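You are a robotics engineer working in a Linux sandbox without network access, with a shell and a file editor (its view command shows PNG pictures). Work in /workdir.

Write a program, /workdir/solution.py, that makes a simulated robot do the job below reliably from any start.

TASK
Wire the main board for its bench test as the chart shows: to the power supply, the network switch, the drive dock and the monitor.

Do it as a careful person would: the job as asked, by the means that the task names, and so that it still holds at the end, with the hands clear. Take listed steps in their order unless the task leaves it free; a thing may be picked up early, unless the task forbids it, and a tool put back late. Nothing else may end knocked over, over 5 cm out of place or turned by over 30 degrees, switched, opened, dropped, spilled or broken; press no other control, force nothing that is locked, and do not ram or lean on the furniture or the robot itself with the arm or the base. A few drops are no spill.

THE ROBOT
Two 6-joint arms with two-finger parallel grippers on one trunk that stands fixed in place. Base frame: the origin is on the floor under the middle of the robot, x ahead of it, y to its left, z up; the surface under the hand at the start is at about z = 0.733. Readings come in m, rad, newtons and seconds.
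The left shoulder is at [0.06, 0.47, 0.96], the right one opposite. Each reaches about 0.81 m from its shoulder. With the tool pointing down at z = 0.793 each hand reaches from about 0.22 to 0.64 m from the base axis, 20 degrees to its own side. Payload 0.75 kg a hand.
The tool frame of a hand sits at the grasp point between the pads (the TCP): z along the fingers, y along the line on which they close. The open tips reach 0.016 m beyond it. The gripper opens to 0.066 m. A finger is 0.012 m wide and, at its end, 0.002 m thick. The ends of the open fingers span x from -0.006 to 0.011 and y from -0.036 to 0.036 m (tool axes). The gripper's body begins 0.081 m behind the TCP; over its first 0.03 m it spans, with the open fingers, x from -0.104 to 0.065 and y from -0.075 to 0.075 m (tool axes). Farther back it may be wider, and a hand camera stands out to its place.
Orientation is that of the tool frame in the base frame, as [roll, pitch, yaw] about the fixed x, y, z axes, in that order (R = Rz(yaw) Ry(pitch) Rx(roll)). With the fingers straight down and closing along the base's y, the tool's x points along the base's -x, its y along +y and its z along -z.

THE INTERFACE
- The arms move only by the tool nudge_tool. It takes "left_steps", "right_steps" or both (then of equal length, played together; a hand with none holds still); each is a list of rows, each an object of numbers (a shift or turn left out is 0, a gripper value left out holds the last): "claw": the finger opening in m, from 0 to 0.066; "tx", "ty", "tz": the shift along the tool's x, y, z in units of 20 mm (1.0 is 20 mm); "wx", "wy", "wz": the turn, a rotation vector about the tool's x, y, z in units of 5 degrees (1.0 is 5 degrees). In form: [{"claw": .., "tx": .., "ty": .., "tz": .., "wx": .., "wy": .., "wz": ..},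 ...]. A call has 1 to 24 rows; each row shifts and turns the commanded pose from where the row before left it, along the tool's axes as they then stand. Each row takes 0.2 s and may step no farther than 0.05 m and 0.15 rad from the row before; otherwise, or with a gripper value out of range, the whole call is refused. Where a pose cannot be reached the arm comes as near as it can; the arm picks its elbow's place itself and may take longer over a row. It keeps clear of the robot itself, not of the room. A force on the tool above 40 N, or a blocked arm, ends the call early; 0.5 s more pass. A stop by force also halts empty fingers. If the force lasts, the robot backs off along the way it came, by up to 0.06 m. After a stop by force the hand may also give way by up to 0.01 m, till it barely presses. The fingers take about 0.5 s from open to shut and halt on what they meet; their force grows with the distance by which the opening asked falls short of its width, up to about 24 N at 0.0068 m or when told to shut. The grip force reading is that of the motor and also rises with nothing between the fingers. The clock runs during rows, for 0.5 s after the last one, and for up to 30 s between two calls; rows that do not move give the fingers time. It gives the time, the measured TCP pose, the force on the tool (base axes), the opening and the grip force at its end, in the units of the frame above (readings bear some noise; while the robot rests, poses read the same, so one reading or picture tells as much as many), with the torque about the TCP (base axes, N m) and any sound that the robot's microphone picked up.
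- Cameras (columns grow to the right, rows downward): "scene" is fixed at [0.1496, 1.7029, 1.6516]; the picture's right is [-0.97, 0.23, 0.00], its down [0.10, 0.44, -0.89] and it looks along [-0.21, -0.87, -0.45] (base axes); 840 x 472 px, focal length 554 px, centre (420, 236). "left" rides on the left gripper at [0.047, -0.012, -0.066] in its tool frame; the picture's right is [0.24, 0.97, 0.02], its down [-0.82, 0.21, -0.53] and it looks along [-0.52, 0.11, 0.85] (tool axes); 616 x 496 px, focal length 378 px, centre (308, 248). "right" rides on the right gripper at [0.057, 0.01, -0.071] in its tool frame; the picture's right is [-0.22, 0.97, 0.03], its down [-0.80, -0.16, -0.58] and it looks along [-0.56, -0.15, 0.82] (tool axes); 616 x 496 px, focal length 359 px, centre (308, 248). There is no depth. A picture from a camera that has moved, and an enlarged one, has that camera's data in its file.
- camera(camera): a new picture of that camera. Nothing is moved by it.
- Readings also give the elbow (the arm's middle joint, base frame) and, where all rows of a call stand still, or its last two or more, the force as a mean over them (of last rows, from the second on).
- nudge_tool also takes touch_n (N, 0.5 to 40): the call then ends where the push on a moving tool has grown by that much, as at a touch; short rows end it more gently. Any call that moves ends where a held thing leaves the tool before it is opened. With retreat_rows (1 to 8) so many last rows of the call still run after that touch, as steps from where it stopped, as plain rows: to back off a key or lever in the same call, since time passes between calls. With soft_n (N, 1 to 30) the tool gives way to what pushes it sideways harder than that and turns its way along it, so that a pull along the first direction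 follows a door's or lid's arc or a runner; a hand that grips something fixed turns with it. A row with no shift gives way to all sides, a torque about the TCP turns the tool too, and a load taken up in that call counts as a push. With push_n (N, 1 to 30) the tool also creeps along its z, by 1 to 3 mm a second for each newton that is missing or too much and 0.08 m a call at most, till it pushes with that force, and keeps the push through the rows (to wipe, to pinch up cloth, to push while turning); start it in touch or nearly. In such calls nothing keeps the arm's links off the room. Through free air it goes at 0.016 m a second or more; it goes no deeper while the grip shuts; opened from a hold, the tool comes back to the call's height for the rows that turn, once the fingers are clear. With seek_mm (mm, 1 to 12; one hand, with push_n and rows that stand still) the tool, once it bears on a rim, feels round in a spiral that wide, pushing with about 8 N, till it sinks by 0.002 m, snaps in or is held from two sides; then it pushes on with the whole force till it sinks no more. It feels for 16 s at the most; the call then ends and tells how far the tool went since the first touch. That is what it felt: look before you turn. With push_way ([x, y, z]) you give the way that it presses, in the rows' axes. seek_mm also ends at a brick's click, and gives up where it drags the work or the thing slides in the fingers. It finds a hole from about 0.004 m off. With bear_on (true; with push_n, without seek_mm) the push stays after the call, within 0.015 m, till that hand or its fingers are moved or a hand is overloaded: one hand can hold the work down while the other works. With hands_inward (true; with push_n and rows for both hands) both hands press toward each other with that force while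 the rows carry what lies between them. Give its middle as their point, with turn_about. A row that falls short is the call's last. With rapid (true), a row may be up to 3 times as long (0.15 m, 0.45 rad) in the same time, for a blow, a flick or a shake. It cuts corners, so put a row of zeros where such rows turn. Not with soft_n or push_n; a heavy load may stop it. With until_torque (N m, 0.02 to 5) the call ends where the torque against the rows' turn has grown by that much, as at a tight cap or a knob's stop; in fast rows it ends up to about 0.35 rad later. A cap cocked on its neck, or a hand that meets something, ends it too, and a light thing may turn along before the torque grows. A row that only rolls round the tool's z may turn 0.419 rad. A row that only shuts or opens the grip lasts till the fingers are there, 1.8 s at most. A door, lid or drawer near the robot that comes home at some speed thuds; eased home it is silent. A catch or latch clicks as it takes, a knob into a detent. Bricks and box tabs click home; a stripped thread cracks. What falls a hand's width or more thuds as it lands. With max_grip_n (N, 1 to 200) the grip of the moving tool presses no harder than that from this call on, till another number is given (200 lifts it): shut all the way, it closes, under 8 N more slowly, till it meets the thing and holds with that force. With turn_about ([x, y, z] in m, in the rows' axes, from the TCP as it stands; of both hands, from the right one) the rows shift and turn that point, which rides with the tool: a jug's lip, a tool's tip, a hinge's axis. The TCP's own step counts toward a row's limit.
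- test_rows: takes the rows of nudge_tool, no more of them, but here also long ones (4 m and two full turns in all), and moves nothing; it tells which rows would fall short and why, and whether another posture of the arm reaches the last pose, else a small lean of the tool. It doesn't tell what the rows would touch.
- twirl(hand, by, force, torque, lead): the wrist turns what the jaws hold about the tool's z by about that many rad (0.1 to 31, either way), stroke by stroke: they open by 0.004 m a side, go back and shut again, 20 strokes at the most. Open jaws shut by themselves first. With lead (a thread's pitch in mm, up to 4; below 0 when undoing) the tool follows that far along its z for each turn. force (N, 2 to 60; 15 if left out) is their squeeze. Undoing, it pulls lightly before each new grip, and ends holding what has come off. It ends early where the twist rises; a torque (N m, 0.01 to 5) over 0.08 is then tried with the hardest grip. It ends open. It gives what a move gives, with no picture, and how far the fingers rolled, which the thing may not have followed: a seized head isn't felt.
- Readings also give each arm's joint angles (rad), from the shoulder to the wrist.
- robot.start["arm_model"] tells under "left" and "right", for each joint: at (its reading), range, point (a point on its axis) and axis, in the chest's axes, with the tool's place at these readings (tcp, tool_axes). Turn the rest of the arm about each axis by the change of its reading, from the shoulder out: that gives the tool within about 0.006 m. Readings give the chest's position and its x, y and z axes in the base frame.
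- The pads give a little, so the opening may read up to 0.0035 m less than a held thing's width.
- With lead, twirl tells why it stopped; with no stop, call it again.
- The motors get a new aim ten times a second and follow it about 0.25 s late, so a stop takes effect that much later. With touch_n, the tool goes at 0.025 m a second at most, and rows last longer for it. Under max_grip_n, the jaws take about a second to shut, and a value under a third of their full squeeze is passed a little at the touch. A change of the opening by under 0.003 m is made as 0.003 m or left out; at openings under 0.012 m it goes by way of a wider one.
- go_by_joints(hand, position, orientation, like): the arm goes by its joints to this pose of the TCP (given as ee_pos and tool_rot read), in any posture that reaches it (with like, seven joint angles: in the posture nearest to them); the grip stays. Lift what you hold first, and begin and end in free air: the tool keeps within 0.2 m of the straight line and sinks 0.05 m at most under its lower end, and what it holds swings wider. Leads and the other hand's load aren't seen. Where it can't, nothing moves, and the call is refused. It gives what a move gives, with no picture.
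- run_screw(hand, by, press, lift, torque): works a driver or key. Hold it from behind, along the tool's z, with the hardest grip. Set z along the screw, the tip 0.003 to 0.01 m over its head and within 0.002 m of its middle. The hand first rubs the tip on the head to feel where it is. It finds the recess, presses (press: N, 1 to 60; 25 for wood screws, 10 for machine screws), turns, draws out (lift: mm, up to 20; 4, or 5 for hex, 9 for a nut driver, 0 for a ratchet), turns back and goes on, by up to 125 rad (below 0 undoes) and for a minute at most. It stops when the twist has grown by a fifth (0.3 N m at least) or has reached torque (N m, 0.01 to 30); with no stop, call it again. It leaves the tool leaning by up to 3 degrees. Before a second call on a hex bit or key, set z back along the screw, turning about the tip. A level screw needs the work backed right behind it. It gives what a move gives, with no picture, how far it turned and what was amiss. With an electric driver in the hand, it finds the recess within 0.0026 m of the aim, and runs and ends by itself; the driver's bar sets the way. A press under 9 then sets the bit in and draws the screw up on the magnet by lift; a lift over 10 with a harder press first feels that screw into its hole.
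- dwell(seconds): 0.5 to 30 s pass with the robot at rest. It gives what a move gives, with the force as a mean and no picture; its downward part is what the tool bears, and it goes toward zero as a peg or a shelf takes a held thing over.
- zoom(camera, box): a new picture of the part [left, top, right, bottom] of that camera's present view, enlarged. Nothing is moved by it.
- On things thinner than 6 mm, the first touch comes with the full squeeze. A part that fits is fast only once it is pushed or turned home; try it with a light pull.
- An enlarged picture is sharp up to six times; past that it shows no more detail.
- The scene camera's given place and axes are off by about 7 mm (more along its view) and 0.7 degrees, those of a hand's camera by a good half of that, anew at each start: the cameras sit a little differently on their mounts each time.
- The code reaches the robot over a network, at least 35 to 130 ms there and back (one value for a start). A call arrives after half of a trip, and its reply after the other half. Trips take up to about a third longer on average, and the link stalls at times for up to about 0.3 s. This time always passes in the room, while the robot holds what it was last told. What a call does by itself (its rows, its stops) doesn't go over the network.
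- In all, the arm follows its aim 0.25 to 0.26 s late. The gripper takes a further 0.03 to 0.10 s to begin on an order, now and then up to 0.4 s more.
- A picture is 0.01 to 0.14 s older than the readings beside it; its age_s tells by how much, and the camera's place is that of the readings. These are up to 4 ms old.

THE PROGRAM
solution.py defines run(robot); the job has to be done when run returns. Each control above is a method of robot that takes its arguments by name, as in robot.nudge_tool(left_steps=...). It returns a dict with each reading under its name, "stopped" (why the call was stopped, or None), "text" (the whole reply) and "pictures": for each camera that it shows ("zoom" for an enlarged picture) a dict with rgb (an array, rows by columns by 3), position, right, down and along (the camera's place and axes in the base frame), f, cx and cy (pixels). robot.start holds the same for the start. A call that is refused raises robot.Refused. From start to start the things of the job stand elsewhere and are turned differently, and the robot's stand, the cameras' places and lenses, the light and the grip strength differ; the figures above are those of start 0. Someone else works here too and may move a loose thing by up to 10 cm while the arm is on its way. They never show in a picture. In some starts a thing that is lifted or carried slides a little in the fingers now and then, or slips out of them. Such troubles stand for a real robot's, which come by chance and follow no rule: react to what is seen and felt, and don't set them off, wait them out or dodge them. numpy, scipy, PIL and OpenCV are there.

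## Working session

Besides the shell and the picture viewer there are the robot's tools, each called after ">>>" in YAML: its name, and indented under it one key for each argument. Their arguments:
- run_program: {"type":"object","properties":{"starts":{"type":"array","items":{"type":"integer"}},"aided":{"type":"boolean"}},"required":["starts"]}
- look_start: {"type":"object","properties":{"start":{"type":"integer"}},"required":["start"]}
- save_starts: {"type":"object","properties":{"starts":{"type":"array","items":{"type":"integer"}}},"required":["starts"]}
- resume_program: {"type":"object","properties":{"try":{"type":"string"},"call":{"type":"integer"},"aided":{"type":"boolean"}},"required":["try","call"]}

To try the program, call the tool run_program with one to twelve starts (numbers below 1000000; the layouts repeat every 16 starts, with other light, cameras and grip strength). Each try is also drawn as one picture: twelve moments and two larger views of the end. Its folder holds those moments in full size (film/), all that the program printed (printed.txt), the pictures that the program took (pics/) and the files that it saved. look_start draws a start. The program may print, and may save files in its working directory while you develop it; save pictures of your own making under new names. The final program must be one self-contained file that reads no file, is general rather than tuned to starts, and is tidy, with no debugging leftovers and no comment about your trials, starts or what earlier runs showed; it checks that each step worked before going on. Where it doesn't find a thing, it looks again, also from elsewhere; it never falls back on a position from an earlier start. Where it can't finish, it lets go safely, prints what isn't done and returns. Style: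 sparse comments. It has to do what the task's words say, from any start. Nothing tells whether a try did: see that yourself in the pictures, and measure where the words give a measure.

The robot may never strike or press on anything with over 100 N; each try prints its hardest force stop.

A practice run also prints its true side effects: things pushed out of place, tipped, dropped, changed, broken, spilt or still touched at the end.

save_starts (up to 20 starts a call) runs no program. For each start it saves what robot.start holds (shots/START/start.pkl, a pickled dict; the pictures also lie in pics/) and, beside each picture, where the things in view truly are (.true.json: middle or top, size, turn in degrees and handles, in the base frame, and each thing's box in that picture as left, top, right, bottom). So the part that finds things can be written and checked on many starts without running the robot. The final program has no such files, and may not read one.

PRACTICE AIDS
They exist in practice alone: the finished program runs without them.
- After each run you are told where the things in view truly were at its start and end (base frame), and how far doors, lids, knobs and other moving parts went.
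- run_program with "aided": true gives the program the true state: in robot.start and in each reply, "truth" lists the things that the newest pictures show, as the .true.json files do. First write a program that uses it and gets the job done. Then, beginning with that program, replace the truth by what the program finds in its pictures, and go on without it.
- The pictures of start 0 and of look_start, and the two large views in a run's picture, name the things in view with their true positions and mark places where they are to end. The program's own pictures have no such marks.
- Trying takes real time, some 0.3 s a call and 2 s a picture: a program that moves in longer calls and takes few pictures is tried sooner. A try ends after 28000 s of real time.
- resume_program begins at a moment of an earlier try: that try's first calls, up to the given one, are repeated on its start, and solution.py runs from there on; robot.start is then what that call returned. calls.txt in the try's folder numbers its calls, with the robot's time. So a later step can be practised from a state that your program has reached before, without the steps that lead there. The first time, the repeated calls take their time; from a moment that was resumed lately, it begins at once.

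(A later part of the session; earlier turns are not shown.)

```bash
cd /workdir && ls && wc -l src/* dev/* && cat dev/debug.py dev/n.sh dev/build.sh dev/pics.py dev/lib.py dev/show.py
```

```text
__pycache__
dev
pics
runs
shots
solution.py
src
start0
tab.py
v
      106 src/00_head.py
      162 src/10_panel.py
      210 src/20_plug.py
      246 src/30_kin.py
      143 src/40_bench.py
      485 src/50_job.py
       58 src/90_lettering.py
       81 dev/base.py
        6 dev/build.sh
     1335 dev/cal.pkl
       38 dev/debug.py
       20 dev/e1.py
       26 dev/e2.py
       15 dev/e3.py
       14 dev/e4.py
       29 dev/e5.py
       14 dev/e6.py
       79 dev/e7.py
       85 dev/e8.py
       18 dev/e9.py
       17 dev/gauge.pkl
      169 dev/lay.pkl
       55 dev/lib.py
       22 dev/mk1.py
       32 dev/mk2.py
       87 dev/mk3.py
       38 dev/mk4.py
       20 dev/mk5.py
        3 dev/n.sh
        9 dev/pics.py
   156254 dev/plugfits.pkl
       26 dev/show.py
      834 dev/surv.pkl
     1565 dev/surv2.pkl
       10 dev/t.py
       27 dev/t2.py
    14416 dev/tpl0.pkl
       56 dev/truecam.pkl
   176810 total

# ======== development only
import pickle, traceback, time
np.set_printoptions(precision=2, suppress=True, linewidth=200)
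TRACE = []
NOTES = []
class Tap:
    def __init__(s, robot):
        s.robot = robot; s.start = robot.start; s.Refused = robot.Refused; s.calls = []
    def __getattr__(s, name):
        def call(**kw):
            try:
                r = getattr(s.robot, name)(**kw)
            except s.Refused as e:
                s.calls.append((name, kw, {'refused': str(e)})); note('REFUSED', name, e); raise
            s.calls.append((name, kw, {k: ({c: {a: b for a, b in p.items() if a != 'rgb'} for c, p in v.items()} if k == 'pictures' else v) for k, v in r.items()}))
            extra = [l for l in r['text'].split('\n') if l.strip() and not l.startswith(('time', 'left_', 'right_', 'chest')) and 'joints allow' not in l] if name not in ('camera', 'zoom') else []
            if extra: note('  !', ' | '.join(extra)[:260])
            return r
        return call
TAP = None
def note(*a):
    NOTES.append('%d ' % (len(TAP.calls) if TAP else 0) + ' '.join('%.2f' % x if isinstance(x, (float, np.floating)) else str(x) for x in a))
def mmdeg(d): return np.r_[d[:3] / MM, d[3:] / DEG].round(1)
def xyh(T): return '(%.0f %.0f %.1f h%.1f)' % (*(T[:3, 3] / MM), heading_of(T) / DEG)
_run = run
def run(robot):
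    global TAP
    TAP = Tap(robot); t0 = time.process_time()
    try:
        _run(TAP)
    except Exception:
        note(traceback.format_exc()); print(traceback.format_exc()[-600:])
    finally:
        note('cpu', time.process_time() - t0)
        if type(robot).__name__ != 'Replay':
            pickle.dump((robot.start, TAP.calls, TRACE), open('log.pkl', 'wb'))
            open('notes.txt', 'w').write('\n'.join(NOTES) + '\n')
#!/bin/bash
# brief notes: only the last of each run of line/f/pull/lying lines
tr -s ' ' < /workdir/runs/$1/notes.txt | sed 's/np.float64//g; s/\[ /[/g; s/ \]/]/g' | awk '{k=$2; if((k=="f"||k=="line"||k=="pull"||k=="lying")){ if(k!=pk&&p!="")print p" x"n; if(k!=pk)n=0; n++; p=$0; pk=k; next} if(p!="")print p" x"n; p="";pk=""; print}' | cut -c1-${2:-170}
#!/bin/bash
# build.sh [experiment]  -> debug build ; build.sh final
cd /workdir
if [ "$1" = final ]; then cat src/*.py | grep -v '#D$' > solution.py
else cat src/*.py $1 dev/debug.py > solution.py; fi
python3 -m py_compile solution.py && wc -l solution.py
import sys,glob,numpy as np,cv2
from PIL import Image
from show import grid,picfiles
d=sys.argv[1]; want=eval(sys.argv[2]); ims=[]
for k,f in picfiles(d).items():
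    if k in want:
        im=np.array(Image.open(f).convert('RGB')); im=np.ascontiguousarray(im if 'scene' in f else im[::-1,::-1])
        cv2.putText(im,str(k),(5,28),0,1,(255,255,0),2); ims.append(im)
grid(ims,int(sys.argv[3]),'v/a.png',float(sys.argv[4]))
import glob,pickle,sys,time
for f in sorted(glob.glob('/workdir/src/*.py')): exec(compile(open(f).read(),f,'exec'))
from show import grid,picfiles
np.set_printoptions(precision=3, suppress=True, linewidth=200)
NAMES={'bench power supply':'supply','network switch':'switch','drive dock':'dock','test monitor':'monitor','main board test rig':'board'}
def truth_of(L):
    D={};PL={}
    for e in L:
        T=e[4]
        if isinstance(T,dict): T=T['things']
        for t in T or []:
            if t['name'] in NAMES: D[NAMES[t['name']]]=t
            if t['name'].endswith('plug'): PL[tuple(t['centre'])]=t
    return D,list(PL.values())
def plot(series,out='v/a.png',W=1400,H=130):
    ims=[]
    for name,curves in series:
        im=np.full((H,W,3),255,np.uint8); curves=[np.asarray(c,float) for c in curves]
        lo=min(c.min() for c in curves); hi=max(c.max() for c in curves)+1e-9
        Y=lambda v:(H-8-(v-lo)/(hi-lo)*(H-16))
        if lo<0<hi: cv2.line(im,(0,int(Y(0))),(W,int(Y(0))),(200,200,200))
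        for c,col in zip(curves,[(200,0,0),(0,0,220),(0,150,0),(200,120,0)]):
            pts=np.c_[np.linspace(2,W-2,len(c)),Y(c)].astype(np.int32); cv2.polylines(im,[pts],False,col,1,cv2.LINE_AA)
            for p in pts: cv2.circle(im,tuple(p),2,col,-1)
        cv2.putText(im,f'{name} {lo:.2f}..{hi:.2f}',(5,14),0,.45,(0,0,0)); im[-1]=0
        ims.append(im)
    grid(ims,1,out)
def read_pose(r,h): return frame(Rotation.from_euler('xyz',r[h+'_tool_rot']).as_matrix(),r[h+'_ee_pos'])
from PIL import Image
import os
if 'run' not in globals(): run=None
exec(open('/workdir/dev/debug.py').read())
class Replay:
    offline=True
    class Refused(Exception): pass
    class End(BaseException): pass
    def __init__(s,d,stop=None):
        s.d=d; s.start,s.calls,s.trace=pickle.load(open(d+'/log.pkl','rb')); s.files=picfiles(d); s.k=0; s.stop=stop or len(s.calls)
    def reply(s,k):
        name,kw,r=s.calls[k]; r=dict(r)
        if 'refused' in r: raise s.Refused(r['refused'])
        r['pictures']={c:dict(p,rgb=np.array(Image.open(s.files[k+1]).convert('RGB'))) for c,p in r.get('pictures',{}).items()}
        return r
    def __getattr__(s,name):
        def call(**kw):
            if s.k>=s.stop or s.calls[s.k][0]!=name: raise s.End(s.k)
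            s.k+=1; return s.reply(s.k-1)
        return call
    def truth(s,k):
        for j in range(k-1,-1,-1):
            t=s.calls[j][2].get('truth')
            if t: return t['things'] if isinstance(t,dict) else t
LAY=pickle.load(open('/workdir/dev/lay.pkl','rb'))
def surveyed(d):
    R=Replay(d); B=Bench(R); B.survey(); return R,B
import pickle,sys,numpy as np,cv2
from PIL import Image
def grid(ims,cols,out,scale=1):
    h=max(i.shape[0] for i in ims); w=max(i.shape[1] for i in ims)
    rows=-(-len(ims)//cols)
    G=np.zeros((rows*h,cols*w,3),np.uint8)
    for k,i in enumerate(ims):
        G[k//cols*h:k//cols*h+i.shape[0],k%cols*w:k%cols*w+i.shape[1]]=i if i.ndim==3 else i[...,None]
    if scale!=1: G=cv2.resize(G,None,fx=scale,fy=scale,interpolation=cv2.INTER_AREA)
    Image.fromarray(G).save(out)
def picfiles(d):
    import glob
    F=sorted((int(f.split('/')[-1].split('_')[0]),f) for f in glob.glob(d+'/pics/*.png'))
    F=[f for n,f in F if n>0]
    K=[int(l.split()[0]) for l in open(d+'/calls.txt') if l.split()[3] in('camera','zoom')]
    return dict(zip(K,F))
if __name__=='__main__':
    L=pickle.load(open(sys.argv[1]+'/log.pkl','rb'))
    idx=eval(sys.argv[2]) if len(sys.argv)>2 and sys.argv[2]!='all' else range(len(L))
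    ims=[]
    for i in idx:
        im=L[i][2]['rgb']
        im=np.ascontiguousarray(im[::-1,::-1] if L[i][1]!='scene' else im)
        cv2.putText(im,f'{i} {L[i][0]}',(5,20),0,.6,(255,255,0),1)
        ims.append(im)
    grid(ims,int(sys.argv[3]) if len(sys.argv)>3 else 3,'v/a.png',float(sys.argv[4]) if len(sys.argv)>4 else 1)
```

```bash
cd /workdir && cat src/00_head.py src/10_panel.py
```

```text
"""Wires the main board to the supply, the switch, the dock and the monitor.

Panels and plugs are located in the hand cameras by fitting their known shapes. Each plug is taken by its
sides, lined up with its socket by sight, pushed home and checked.
"""
import base64
import functools
import itertools
from collections import namedtuple

import cv2
import numpy as np
from scipy.optimize import least_squares
from scipy.spatial import cKDTree
from scipy.spatial.transform import Rotation

MM = 0.001
DEG = np.pi / 180
SIDE = {"left": 1, "right": -1}

# Sizes are nominal, in mm; the actual scale is measured. Frames of panels and plugs: x points the way a
# plug goes in, y left, z up. A panel's origin is on its face, at socket height; a plug's at its shoulder.
Lead = namedtuple("Lead", "device board_y body tip hole")
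CHART = {
    "red": Lead("supply", 84, (30, 13, 13), 9, (6.4, 6.4)),
    "yellow": Lead("switch", 28, (30, 16, 14), 13, (13.1, 9.1)),
    "blue": Lead("dock", -28, (30, 18, 12), 9, (13.2, 5.6)),
    "white": Lead("monitor", -84, (30, 22, 13), 9, (15.2, 5.6)),
}
SOCKET_Z = 44

# size is depth, width, height; each word is y, z, half width.
Panel = namedtuple("Panel", "size words")
PANELS = {
    "supply": Panel((130, 100, 130), [(0, 19.5, 17), (0, -29.5, 45)]),
    "switch": Panel((130, 110, 75), [(0, 19.5, 17), (0, -29.5, 50)]),
    "dock": Panel((130, 100, 75), [(0, 19.5, 17), (0, -29.5, 41)]),
    "monitor": Panel((130, 110, 75), [(0, 19.5, 24), (0, -26, 49)]),
    "board": Panel((130, 240, 56), [(84, -30.5, 22), (28, -30.5, 16), (-28, -30.5, 16), (-84, -30.5, 22)]),
}
# The devices as boxes on the table: front, back, middle y, half width, height.
SOLIDS = {
    "supply": [(0, 130, 0, 50, 130), (-9, 0, 34, 8, 72), (-9, 0, -34, 8, 72)],
    "switch": [(0, 130, 0, 55, 75)],
    "dock": [(0, 130, 0, 50, 75), (50, 80, 0, 40, 125)],
    "monitor": [(0, 130, 0, 55, 75), (68, 100, 0, 85, 205)],
    "board": [(0, 130, 0, 120, 31), (62, 125, 0, 108, 45)] + [(0, 30, y, 13, 54.5) for y in (84, 28, -28, -84)],
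}


# ---------------------------------------------------------------- geometry

def turn(vector):
    return cv2.Rodrigues(np.array(vector, float))[0]


def turn_of(R):
    return Rotation.from_matrix(R[:3, :3]).as_rotvec()


def frame(R=np.eye(3), p=(0, 0, 0)):
    T = np.eye(4)
    T[:3, :3], T[:3, 3] = R, p
    return T


def shift(x=0.0, y=0.0, z=0.0):
    return frame(p=(x, y, z))


def upright(p, heading):
    return frame(turn([0, 0, heading]), p)


def heading_of(T):
    return np.arctan2(T[1, 0], T[0, 0])


def inv(T):
    return frame(T[:3, :3].T, -T[:3, :3].T @ T[:3, 3])


def apply(T, points):
    return np.asarray(points, float) @ T[:3, :3].T + T[:3, 3]


def moved(T, d):
    return T @ frame(turn(d[3:]), d[:3])


def offset(A, B):
    """Shift and turn from A to B, in A's axes."""
    D = inv(A) @ B
    return np.r_[D[:3, 3], turn_of(D)]


def scaled(T, s):
    return frame(T[:3, :3], T[:3, 3] * s)


def wrap(angle):
    return (angle + np.pi) % (2 * np.pi) - np.pi


def norm(v):
    return float(np.linalg.norm(v))


# ---------------------------------------------------------------- pictures

class View:
    def __init__(self, picture):
        self.rgb = np.asarray(picture["rgb"], np.float32)
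        self.f = picture["f"]
        self.K = np.array([[self.f, 0, picture["cx"] - 0.5], [0, self.f, picture["cy"] - 0.5], [0, 0, 1]])
        axes = np.array([picture["right"], picture["down"], picture["along"]], float).T
        self.pose = frame(Rotation.from_matrix(axes).as_matrix(), picture["position"])
        self.grey = self.rgb.min(axis=2)

    def project(self, T, points):
        c = apply(T, points)
        return c[..., :2] / np.maximum(c[..., 2:], 1e-3) * self.f + self.K[:2, 2]

    def inside(self, uv, margin=0):
        return np.all((uv >= margin) & (uv <= np.array(self.grey.shape[::-1]) - 1 - margin), axis=-1)

    def jacobian(self, T, points):
        """Pixel motion of the points per shift and turn of T in its own axes."""
        c = apply(T, points)
        by_point = np.zeros((len(c), 2, 3))
        by_point[:, 0, 0] = by_point[:, 1, 1] = self.f / c[:, 2]
        by_point[:, :, 2] = -self.f * c[:, :2] / c[:, 2:] ** 2
        by_shift = by_point @ T[:3, :3]
        return np.concatenate([by_shift, np.cross(points[:, None], by_shift)], axis=2)

    def face_on(self, T, corner, size, step):
        """The plane x = 0 of T as seen from the front; corner is the y, z of its first pixel."""
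        H = self.K @ np.c_[-T[:3, 1] * step, -T[:3, 2] * step, apply(T, (0, *corner))]
        shrink = step * self.f / max(T[2, 3], 0.03)
        grey = cv2.GaussianBlur(self.grey, (0, 0), 0.4 * shrink) if shrink > 1.2 else self.grey
        return cv2.warpPerspective(grey, H, size, flags=cv2.INTER_LINEAR | cv2.WARP_INVERSE_MAP,
                                   borderMode=cv2.BORDER_REPLICATE)


def robust_step(J, error, spread, T, prior, slack):
    """One Gauss-Newton step on pixel errors, pulled toward a prior pose."""
    w = 1 / (1 + (error / (2.5 * spread)) ** 2) ** 2 / spread ** 2
    stiff = 1 / np.asarray(slack) ** 2
    normal = (J.T * w) @ J + np.diag(stiff)
    return moved(T, np.linalg.solve(normal, (J.T * w) @ error + stiff * offset(T, prior)))


def blur(image, sigma):
    return cv2.GaussianBlur(image, (0, 0), sigma)


def vertex(a, b, c):
    return np.clip(0.5 * (a - c) / (a - 2 * b + c - 1e-9), -1, 1)


# ---------------------------------------------------------------- panels

def sockets_of(name):
    return {c: lead.board_y if name == "board" else 0 for c, lead in CHART.items()
            if name in ("board", lead.device)}


@functools.cache
def panel_image(name, step):
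    """Drawing of a panel at step mm a pixel, the y, z of its first pixel, and its marks."""
    (_, width, height), words = PANELS[name]
    y0, z0 = width / 2 - 2, height - SOCKET_Z - 2
    y, z = np.meshgrid(np.arange(y0, -y0 - 0.1, -0.25), np.arange(z0, 1.9 - SOCKET_Z, -0.25))
    ground = {"supply": 1.0, "switch": 0.15}.get(name, 0.03)
    image = np.full(y.shape, ground, np.float32)
    lettering = cv2.imdecode(np.frombuffer(base64.b64decode(LETTERING), np.uint8), cv2.IMREAD_GRAYSCALE) > 0
    column = sum(8 * w + 1 for n in list(PANELS)[:list(PANELS).index(name)] for _, _, w in PANELS[n].words)
    marks = []
    for wy, wz, w in words:
        r, c = round(4 * (z0 - wz - 6)), round(4 * (y0 - wy - w))
        image[r:r + 49, c:c + 8 * w + 1][lettering[:, column:column + 8 * w + 1]] = name != "supply"
        column += 8 * w + 1
        marks += [(v, wz, 5, 6) for v in np.linspace(wy - w + 5, wy + w - 5, round((w - 5) / 2.5) + 1)]
    for colour, sy in sockets_of(name).items():
        w, h = np.divide(CHART[colour].hole, 2)
        d = np.hypot(y - sy, z) - w if colour == "red" else np.maximum(abs(y - sy) - w, abs(z) - h)
        if name == "board":
            image[(abs(y - sy) < 13) & (abs(z) < 10.5)] = 0.6
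        for edge, value in ((0.6, 0.75), (0, 0.0)):
            image += np.clip(0.5 + 4 * (edge - d), 0, 1) * (value - image)
        marks.append((sy, 0, w + 2.5, h + 2.5))
    if name == "supply":
        image[(abs(y) < 40.7) & (z > 38) & (z < 76)] = 0.1
    pick = round(step * 4)
    return blur(image, 0.9 * pick)[::pick, ::pick].copy(), (y0, z0), marks


def match_marks(view, name, T, step, reach):
    image, (y0, z0), marks = panel_image(name, step)
    r = round(reach / step)
    size = (image.shape[1] + 2 * r, image.shape[0] + 2 * r)
    seen = blur(view.face_on(T, ((y0 + r * step) * MM, (z0 + r * step) * MM), size, step * MM), 0.8)
    coarse = T[2, 3] / view.f / (step * MM)
    image = blur(image, 0.7 * coarse) if coarse > 0.7 else image
    points, found = [], []
    for y, z, w, h in marks:
        if not view.inside(view.project(T, np.array([(0, y - w, z - h), (0, y + w, z + h)]) * MM)).all():
            continue
        c0, c1, r0, r1 = (round(v / step) for v in (y0 - y - w, y0 - y + w, z0 - z - h, z0 - z + h))
        score = cv2.matchTemplate(seen[r0:r1 + 2 * r + 1, c0:c1 + 2 * r + 1], image[r0:r1 + 1, c0:c1 + 1],
                                  cv2.TM_CCOEFF_NORMED)
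        _, best, _, (c, k) = cv2.minMaxLoc(score)
        if best > 0.75 and 0 < c < 2 * r and 0 < k < 2 * r:
            dy, dz = c - r + vertex(*score[k, c - 1:c + 2]), k - r + vertex(*score[k - 1:k + 2, c])
            points.append((0.27 if z else 0, y, z))
            found.append((0, y - dy * step, z - dz * step))
    return np.reshape(points, (-1, 3)) * MM, np.reshape(found, (-1, 3)) * MM


def fit_panel(view, name, guess, reach=8, slack=(10 * DEG,) * 3):
    """Pose of a panel in the camera (nominal scale) with its matched points and pixels, or None."""
    if guess[2, 3] < 0.04:
        return None
    T = guess
    fine = 0.25 if T[2, 3] / view.f < 0.45 * MM else 0.5
    for step, span in ((0.5, reach), (0.5, 3), (fine, 1.5)):
        points, found = match_marks(view, name, T, step, span)
        if len(points) < 5:
            return None
        d = found - points
        allowed = 0.8 * MM + 0.08 * np.linalg.norm(points - points[:, None], axis=2)
        agree = np.linalg.norm(d - d[:, None], axis=2) < allowed
        keep = agree[agree.sum(axis=1).argmax()]
        points, pixels = points[keep], view.project(T, found[keep])
        for spread in np.array([4, 2, 1, 0.5, 0.25, 0.12]) * MM * view.f / T[2, 3]:
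            error = (pixels - view.project(T, points)).ravel()
            T = robust_step(view.jacobian(T, points).reshape(-1, 6), error, max(spread * 0.6, 0.25), T, guess,
                            [0.05, 0.05, 0.05, *slack])
    good = np.linalg.norm(pixels - view.project(T, points), axis=1) < max(0.7, 0.25 * MM * view.f / T[2, 3])
    return (T, points[good], pixels[good]) if good.sum() >= 6 else None


def search_panel(view, name, table_z, headings):
    """Finds a panel anywhere in a picture, standing on the table about one of these headings."""
    step = 1.25
    image, (y0, z0), marks = panel_image(name, step)
    pattern = image - blur(image, 3)
    camera = view.pose[:3, 3]
    drop = (camera[2] - table_z) / MM - SOCKET_Z
    hits = []
    for heading in headings:
        for distance in 130 * 1.07 ** np.arange(20):
            T = inv(view.pose) @ upright(camera, heading) @ shift(distance * MM, 0, -drop * MM)
            wide, tall = 0.75 * distance, 20 + 0.11 * (distance + drop ** 2 / distance)
            size = (image.shape[1] + round(2 * wide / step), image.shape[0] + round(2 * tall / step))
            seen = view.face_on(T, ((y0 + wide) * MM, (z0 + tall) * MM), size, step * MM)
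            seen = blur(np.sqrt(seen), 0.8)
            seen -= blur(seen, 3)
            seen[::2, ::2] += 0.3
            _, best, _, (c, r) = cv2.minMaxLoc(cv2.matchTemplate(seen, pattern, cv2.TM_CCOEFF_NORMED))
            hits.append((best, T @ shift(0, (wide - c * step) * MM, (tall - r * step) * MM)))
    hits.sort(key=lambda hit: -hit[0])
    for _, T in hits[:8]:
        fit = fit_panel(view, name, T)
        fit = fit and fit_panel(view, name, fit[0])
        if fit and len(fit[1]) >= 0.55 * len(marks) and np.ptp(fit[1][:, 2]) > 0.02:
            return fit
    return None
```

```bash
cd /workdir && cat src/20_plug.py
```

```text
# ---------------------------------------------------------------- plugs and fingers

# Weights on log R, G, B that rise on a plug, and how far below the plug's own value its edge lies.
TINT = {
    "red": ((1, -1, 0), 0.3, 0.7),
    "yellow": ((0.3, 0.7, -1), 0.35, 0.8),
    "blue": ((-1, 0, 1.25), 0.17, 0.47),
    "white": ((2.2, 0, -1.2), 0.3, 0.7),
}
RELIEF = (10, 4.12, 3.0)
OPEN = 0.066
FINGERTIP = np.array([2.8, 0, 15]) * MM
FINGER_END = np.array([(-10.5, 2.3, -10), (-2.2, 0, 15), (7.8, 0, 15), (7.8, 1.5, 15), (11.8, 10.4, -5)]) * MM


def middle_of(plug):
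    return apply(plug, (-15 * MM, 0, 0))


def ring(x, radius, n=36):
    a = np.linspace(0, 2 * np.pi, n, endpoint=False)
    return np.c_[np.full(n, x), radius * np.cos(a), radius * np.sin(a)]


@functools.cache
def plug_parts(colour):
    """Convex point clouds of a plug's body and its strain relief."""
    length, width, height = CHART[colour].body
    arc = np.linspace(0, np.pi / 2, 5)
    if colour == "red":
        body = np.vstack([ring(x + sign * 0.9 * (np.sin(a) - 1), width / 2 + 0.9 * (np.cos(a) - 1))
                          for x, sign in ((0, 1), (-length, -1)) for a in arc])
    else:
        corner = np.array([(np.sin(a), np.cos(a) * np.cos(b), np.cos(a) * np.sin(b)) for a in arc for b in arc])
        corner = 2 * (corner - 1) + np.array([length, width, height]) / 2
        body = np.vstack([corner * (x, y, z) for x in (1, -1) for y in (1, -1) for z in (1, -1)])
        body[:, 0] -= length / 2
    return body * MM, np.vstack([ring(-length, RELIEF[1]), ring(-length - RELIEF[0], RELIEF[2])]) * MM


def along_path(points, spacing):
    """Evenly spaced points on a polyline, with the direction at each."""
    run = np.r_[0, np.cumsum(np.linalg.norm(np.diff(points, axis=0), axis=1))]
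    at = np.arange(spacing / 2, run[-1], spacing)
    k = np.searchsorted(run, at) - 1
    way = (points[k + 1] - points[k]) / (run[k + 1] - run[k])[:, None]
    return points[k] + way * (at - run[k])[:, None], way


def normals_of(view, T, points, way):
    d = view.project(T, points + 0.1 * MM * way) - view.project(T, points)
    return np.c_[d[:, 1], -d[:, 0]] / (np.linalg.norm(d, axis=1, keepdims=True) + 1e-12)


def plug_outline(view, colour, T):
    """Points on the plug's outline and their outward normals in the picture."""
    clouds = plug_parts(colour)
    pixels = [view.project(T, cloud).astype(np.float32) for cloud in clouds]
    hulls = [cv2.convexHull(uv, returnPoints=False)[:, 0] for uv in pixels]
    margin = 0.8 * MM * view.f / max(T[2, 3], 0.02)
    points, normals = [], []
    for k in (0, 1):
        p, way = along_path(clouds[k][np.r_[hulls[k], hulls[k][0]]], MM)
        other = pixels[1 - k][hulls[1 - k]]
        free = np.array([cv2.pointPolygonTest(other, tuple(uv), True) < -margin for uv in view.project(T, p)])
        if k:
            free &= abs(way[:, 0]) > 0.9
        points.append(p[free])
        normals.append(normals_of(view, T, p, way)[free])
    return np.vstack(points), np.vstack(normals)


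def sample(image, uv):
    uv = np.asarray(uv, np.float32)
    return cv2.remap(image, uv[..., 0], uv[..., 1], cv2.INTER_LINEAR, borderMode=cv2.BORDER_REPLICATE)


def find_edges(view, field, uv, normals, reach, sharp=None):
    """Where the field falls along each normal, in pixels from uv, and whether it does."""
    t = np.arange(-round(reach) - 6, round(reach) + 7)
    rays = uv[:, None] + t[:, None] * normals[:, None]
    profile = sample(field, rays)
    fall = (profile[:, :-4] - profile[:, 4:]) * (0.5 + 0.5 * profile[:, :-4])
    j = (fall[:, 4:-4] * (1 - 0.5 * (t[6:-6] / (reach + 1)) ** 2)).argmax(axis=1) + 4
    rows = np.arange(len(uv))
    found = (fall[rows, j] > 0.22) & view.inside(uv, 3)
    if sharp is not None:
        colours = sample(sharp, rays)
        fall = np.linalg.norm(colours[:, 1:-3] - colours[:, 3:-1], axis=2)
        j = j - 2 + fall[rows[:, None], j[:, None] + np.arange(-2, 3)].argmax(axis=1)
    return t[j + 2] + vertex(fall[rows, j - 1], fall[rows, j], fall[rows, j + 1]), found


def ramp(value, zero, one):
    return np.clip((value - zero) / (one - zero), 0, 1)


def plug_field(view, colour, T):
    """1 where the picture has the colour of the plug that is thought to be at T, else 0."""
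    weights, near, far = TINT[colour]
    logs = np.log(blur(view.rgb, 0.8) + 15)
    tint = logs @ np.float32(weights)
    length, _, height = CHART[colour].body
    spots = np.array([[(-x * length, y, height / 2) for x in np.linspace(0.2, 0.85, 8)] for y in (-3, 0, 3)])
    uv = view.project(T, spots * MM)
    own = np.percentile(sample(tint, uv), 60)
    if colour in ("red", "yellow"):
        near, far = near * max(1, own / 1.1), far * max(1, own / 1.1)
    field = ramp(tint, own - far, own - near)
    if colour == "white":
        warmth = logs[..., 0] - logs[..., 2]
        field *= ramp(warmth - np.median(sample(warmth, uv)), 0.5, 0.25)
    return field.astype(np.float32)


def fit_plug(view, colour, guess, slack, reach=3):
    """Pose of a plug in the camera (nominal scale) and the share of its outline that was found."""
    T = guess
    sharp = blur(view.rgb, 0.7)
    for stage, span in enumerate((reach, reach, reach * 0.7, 1.5, 1.5, 1.0, 0.7, 0.7)):
        if T[2, 3] < 0.03:
            return guess, 0.0
        if stage in (0, 3):
            field = plug_field(view, colour, T)
        per_mm = view.f * MM / T[2, 3]
        points, normals = plug_outline(view, colour, T)
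        error, found = find_edges(view, field, view.project(T, points), normals, max(2.5, span * per_mm),
                                  sharp if stage > 3 else None)
        J = np.einsum("nk,nkj->nj", normals, view.jacobian(T, points))
        T = robust_step(J[found], error[found], max(0.6, 0.2 * span * per_mm), T, guess, slack)
    return T, float(np.mean(found & (abs(error) < max(1.0, 0.3 * per_mm))))


def colour_masks(view, mat):
    """Soft masks of the four lead colours, judged against the colour of the mat."""
    r, g, b = np.moveaxis(np.log(blur(view.rgb, 0.8) + 12) - np.log(mat + 12), 2, 0)
    warm, green = r - b, g - (r + b) / 2
    masks = {
        "red": np.minimum(ramp(r - g, 0.45, 0.75), ramp(green, -0.05, -0.2)),
        "yellow": np.minimum(ramp(g - b, 0.5, 0.8), ramp(r - g, -0.1, 0.05)),
        "blue": np.minimum(ramp(warm, -0.2, -0.45), ramp(b, -0.9, -0.6)),
        "white": np.min([ramp(r + 1.2 * warm, 0.35, 0.65), ramp(warm, 0.02, 0.1), ramp(warm, 0.7, 0.55),
                         ramp(r, -0.1, 0.1)], axis=0),
    }
    return {colour: mask.astype(np.float32) for colour, mask in masks.items()}


def best_cover(view, colour, mask, poses, shifts):
    """Of these poses, each tried with these shifts (camera axes), the one whose outline suits the mask."""
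    best = (-1, None)
    for T in poses:
        points, normals = plug_outline(view, colour, T)
        uv = view.project(np.eye(4), apply(T, points)[::2] + shifts[:, None])
        out = normals[::2] * 2 * MM * view.f / T[2, 3]
        score = (sample(mask, uv - out) - 0.8 * sample(mask, uv + out)).mean(axis=1)
        if score.max() > best[0]:
            best = (score.max(), frame(p=shifts[score.argmax()]) @ T)
    return best


def lying_plugs(view, camera, table_z, colour, mask, allowed):
    """World poses (nominal scale) of the plugs of one colour that lie on the table, with their quality."""
    length, width, height = CHART[colour].body
    z = table_z + height / 2 * MM
    corner = camera[:2, 3] + 0.2 * camera[:2, 2] - 0.3
    to_camera = inv(camera)
    H = view.K @ np.c_[to_camera[:3, :2] * MM, apply(to_camera, (*corner, z))]
    top = cv2.warpPerspective(mask, H, (600, 600), flags=cv2.INTER_LINEAR | cv2.WARP_INVERSE_MAP)
    thick = cv2.distanceTransform((top > 0.5).astype(np.uint8), cv2.DIST_L2, 5)
    rows, columns = np.nonzero((thick > 0.36 * width) & (thick < 22))
    spots = np.c_[corner + np.c_[columns, rows] * MM, np.full(len(rows), z)][np.argsort(-thick[rows, columns])]
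    spots = spots[allowed(spots) & (apply(to_camera, spots)[:, 2] > 0.06)]
    steps = np.arange(-12, 13, 2) * MM
    shifts = np.array([(x, y, 0) for x in steps for y in steps]) @ camera[:3, :3]
    plugs = []
    for _ in range(8):
        if not len(spots):
            break
        poses = [to_camera @ upright(spots[0], a * DEG) @ shift(length / 2 * MM) for a in range(0, 360, 10)]
        score, T = best_cover(view, colour, mask, poses, shifts)
        spots = spots[np.linalg.norm(spots - spots[0], axis=1) > 0.014]
        if score < 0.4:
            continue
        T, quality = fit_plug(view, colour, T, [5 * MM, 5 * MM, 0.5 * MM, 1.5 * DEG, 1 * DEG, 8 * DEG])
        if quality > 0.45:
            plug = camera @ T
            local = apply(inv(plug), spots) / MM
            spots = spots[(abs(local[:, 0] + length / 2 + 4) > length / 2 + 8) | (abs(local[:, 1]) > width / 2 + 3)]
            plugs.append((plug, quality))
    return plugs


def fit_fingers(view, bright, guess, opening):
    """Pose of the tool in the camera, from the dark fingertips in front of the brightest background seen."""
    field = ramp(np.log(blur(bright, 0.8) + 15), np.log(55), np.log(135)).astype(np.float32)
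    path = FINGER_END + (0, opening / 2, 0)
    points, way = (np.vstack(part) for part in zip(along_path(path[::-1], MM), along_path(path * (1, -1, 1), MM)))
    normals = -normals_of(view, guess, points, way)
    steps = np.arange(-9, 9.1, 1) * MM
    shifts = np.array([(x, y, z) for x in steps for y in steps for z in steps[::3]])
    uv = view.project(np.eye(4), apply(guess, points) + shifts[:, None])
    score = (sample(field, uv + 4 * normals) - sample(field, uv - 4 * normals)).mean(axis=1)
    T = frame(p=shifts[score.argmax()]) @ guess
    for span in (8, 6, 4, 3, 3):
        error, found = find_edges(view, 1 - field, view.project(T, points), normals, span, bright[..., None] * np.ones(2, np.float32))
        J = np.einsum("nk,nkj->nj", normals, view.jacobian(T, points))
        T = robust_step(J[found], error[found], 0.25 * span, T, guess, [3 * MM] * 3 + [0.1 * DEG] * 3)
    return T, float(np.mean(found & (abs(error) < 1.5)))
```

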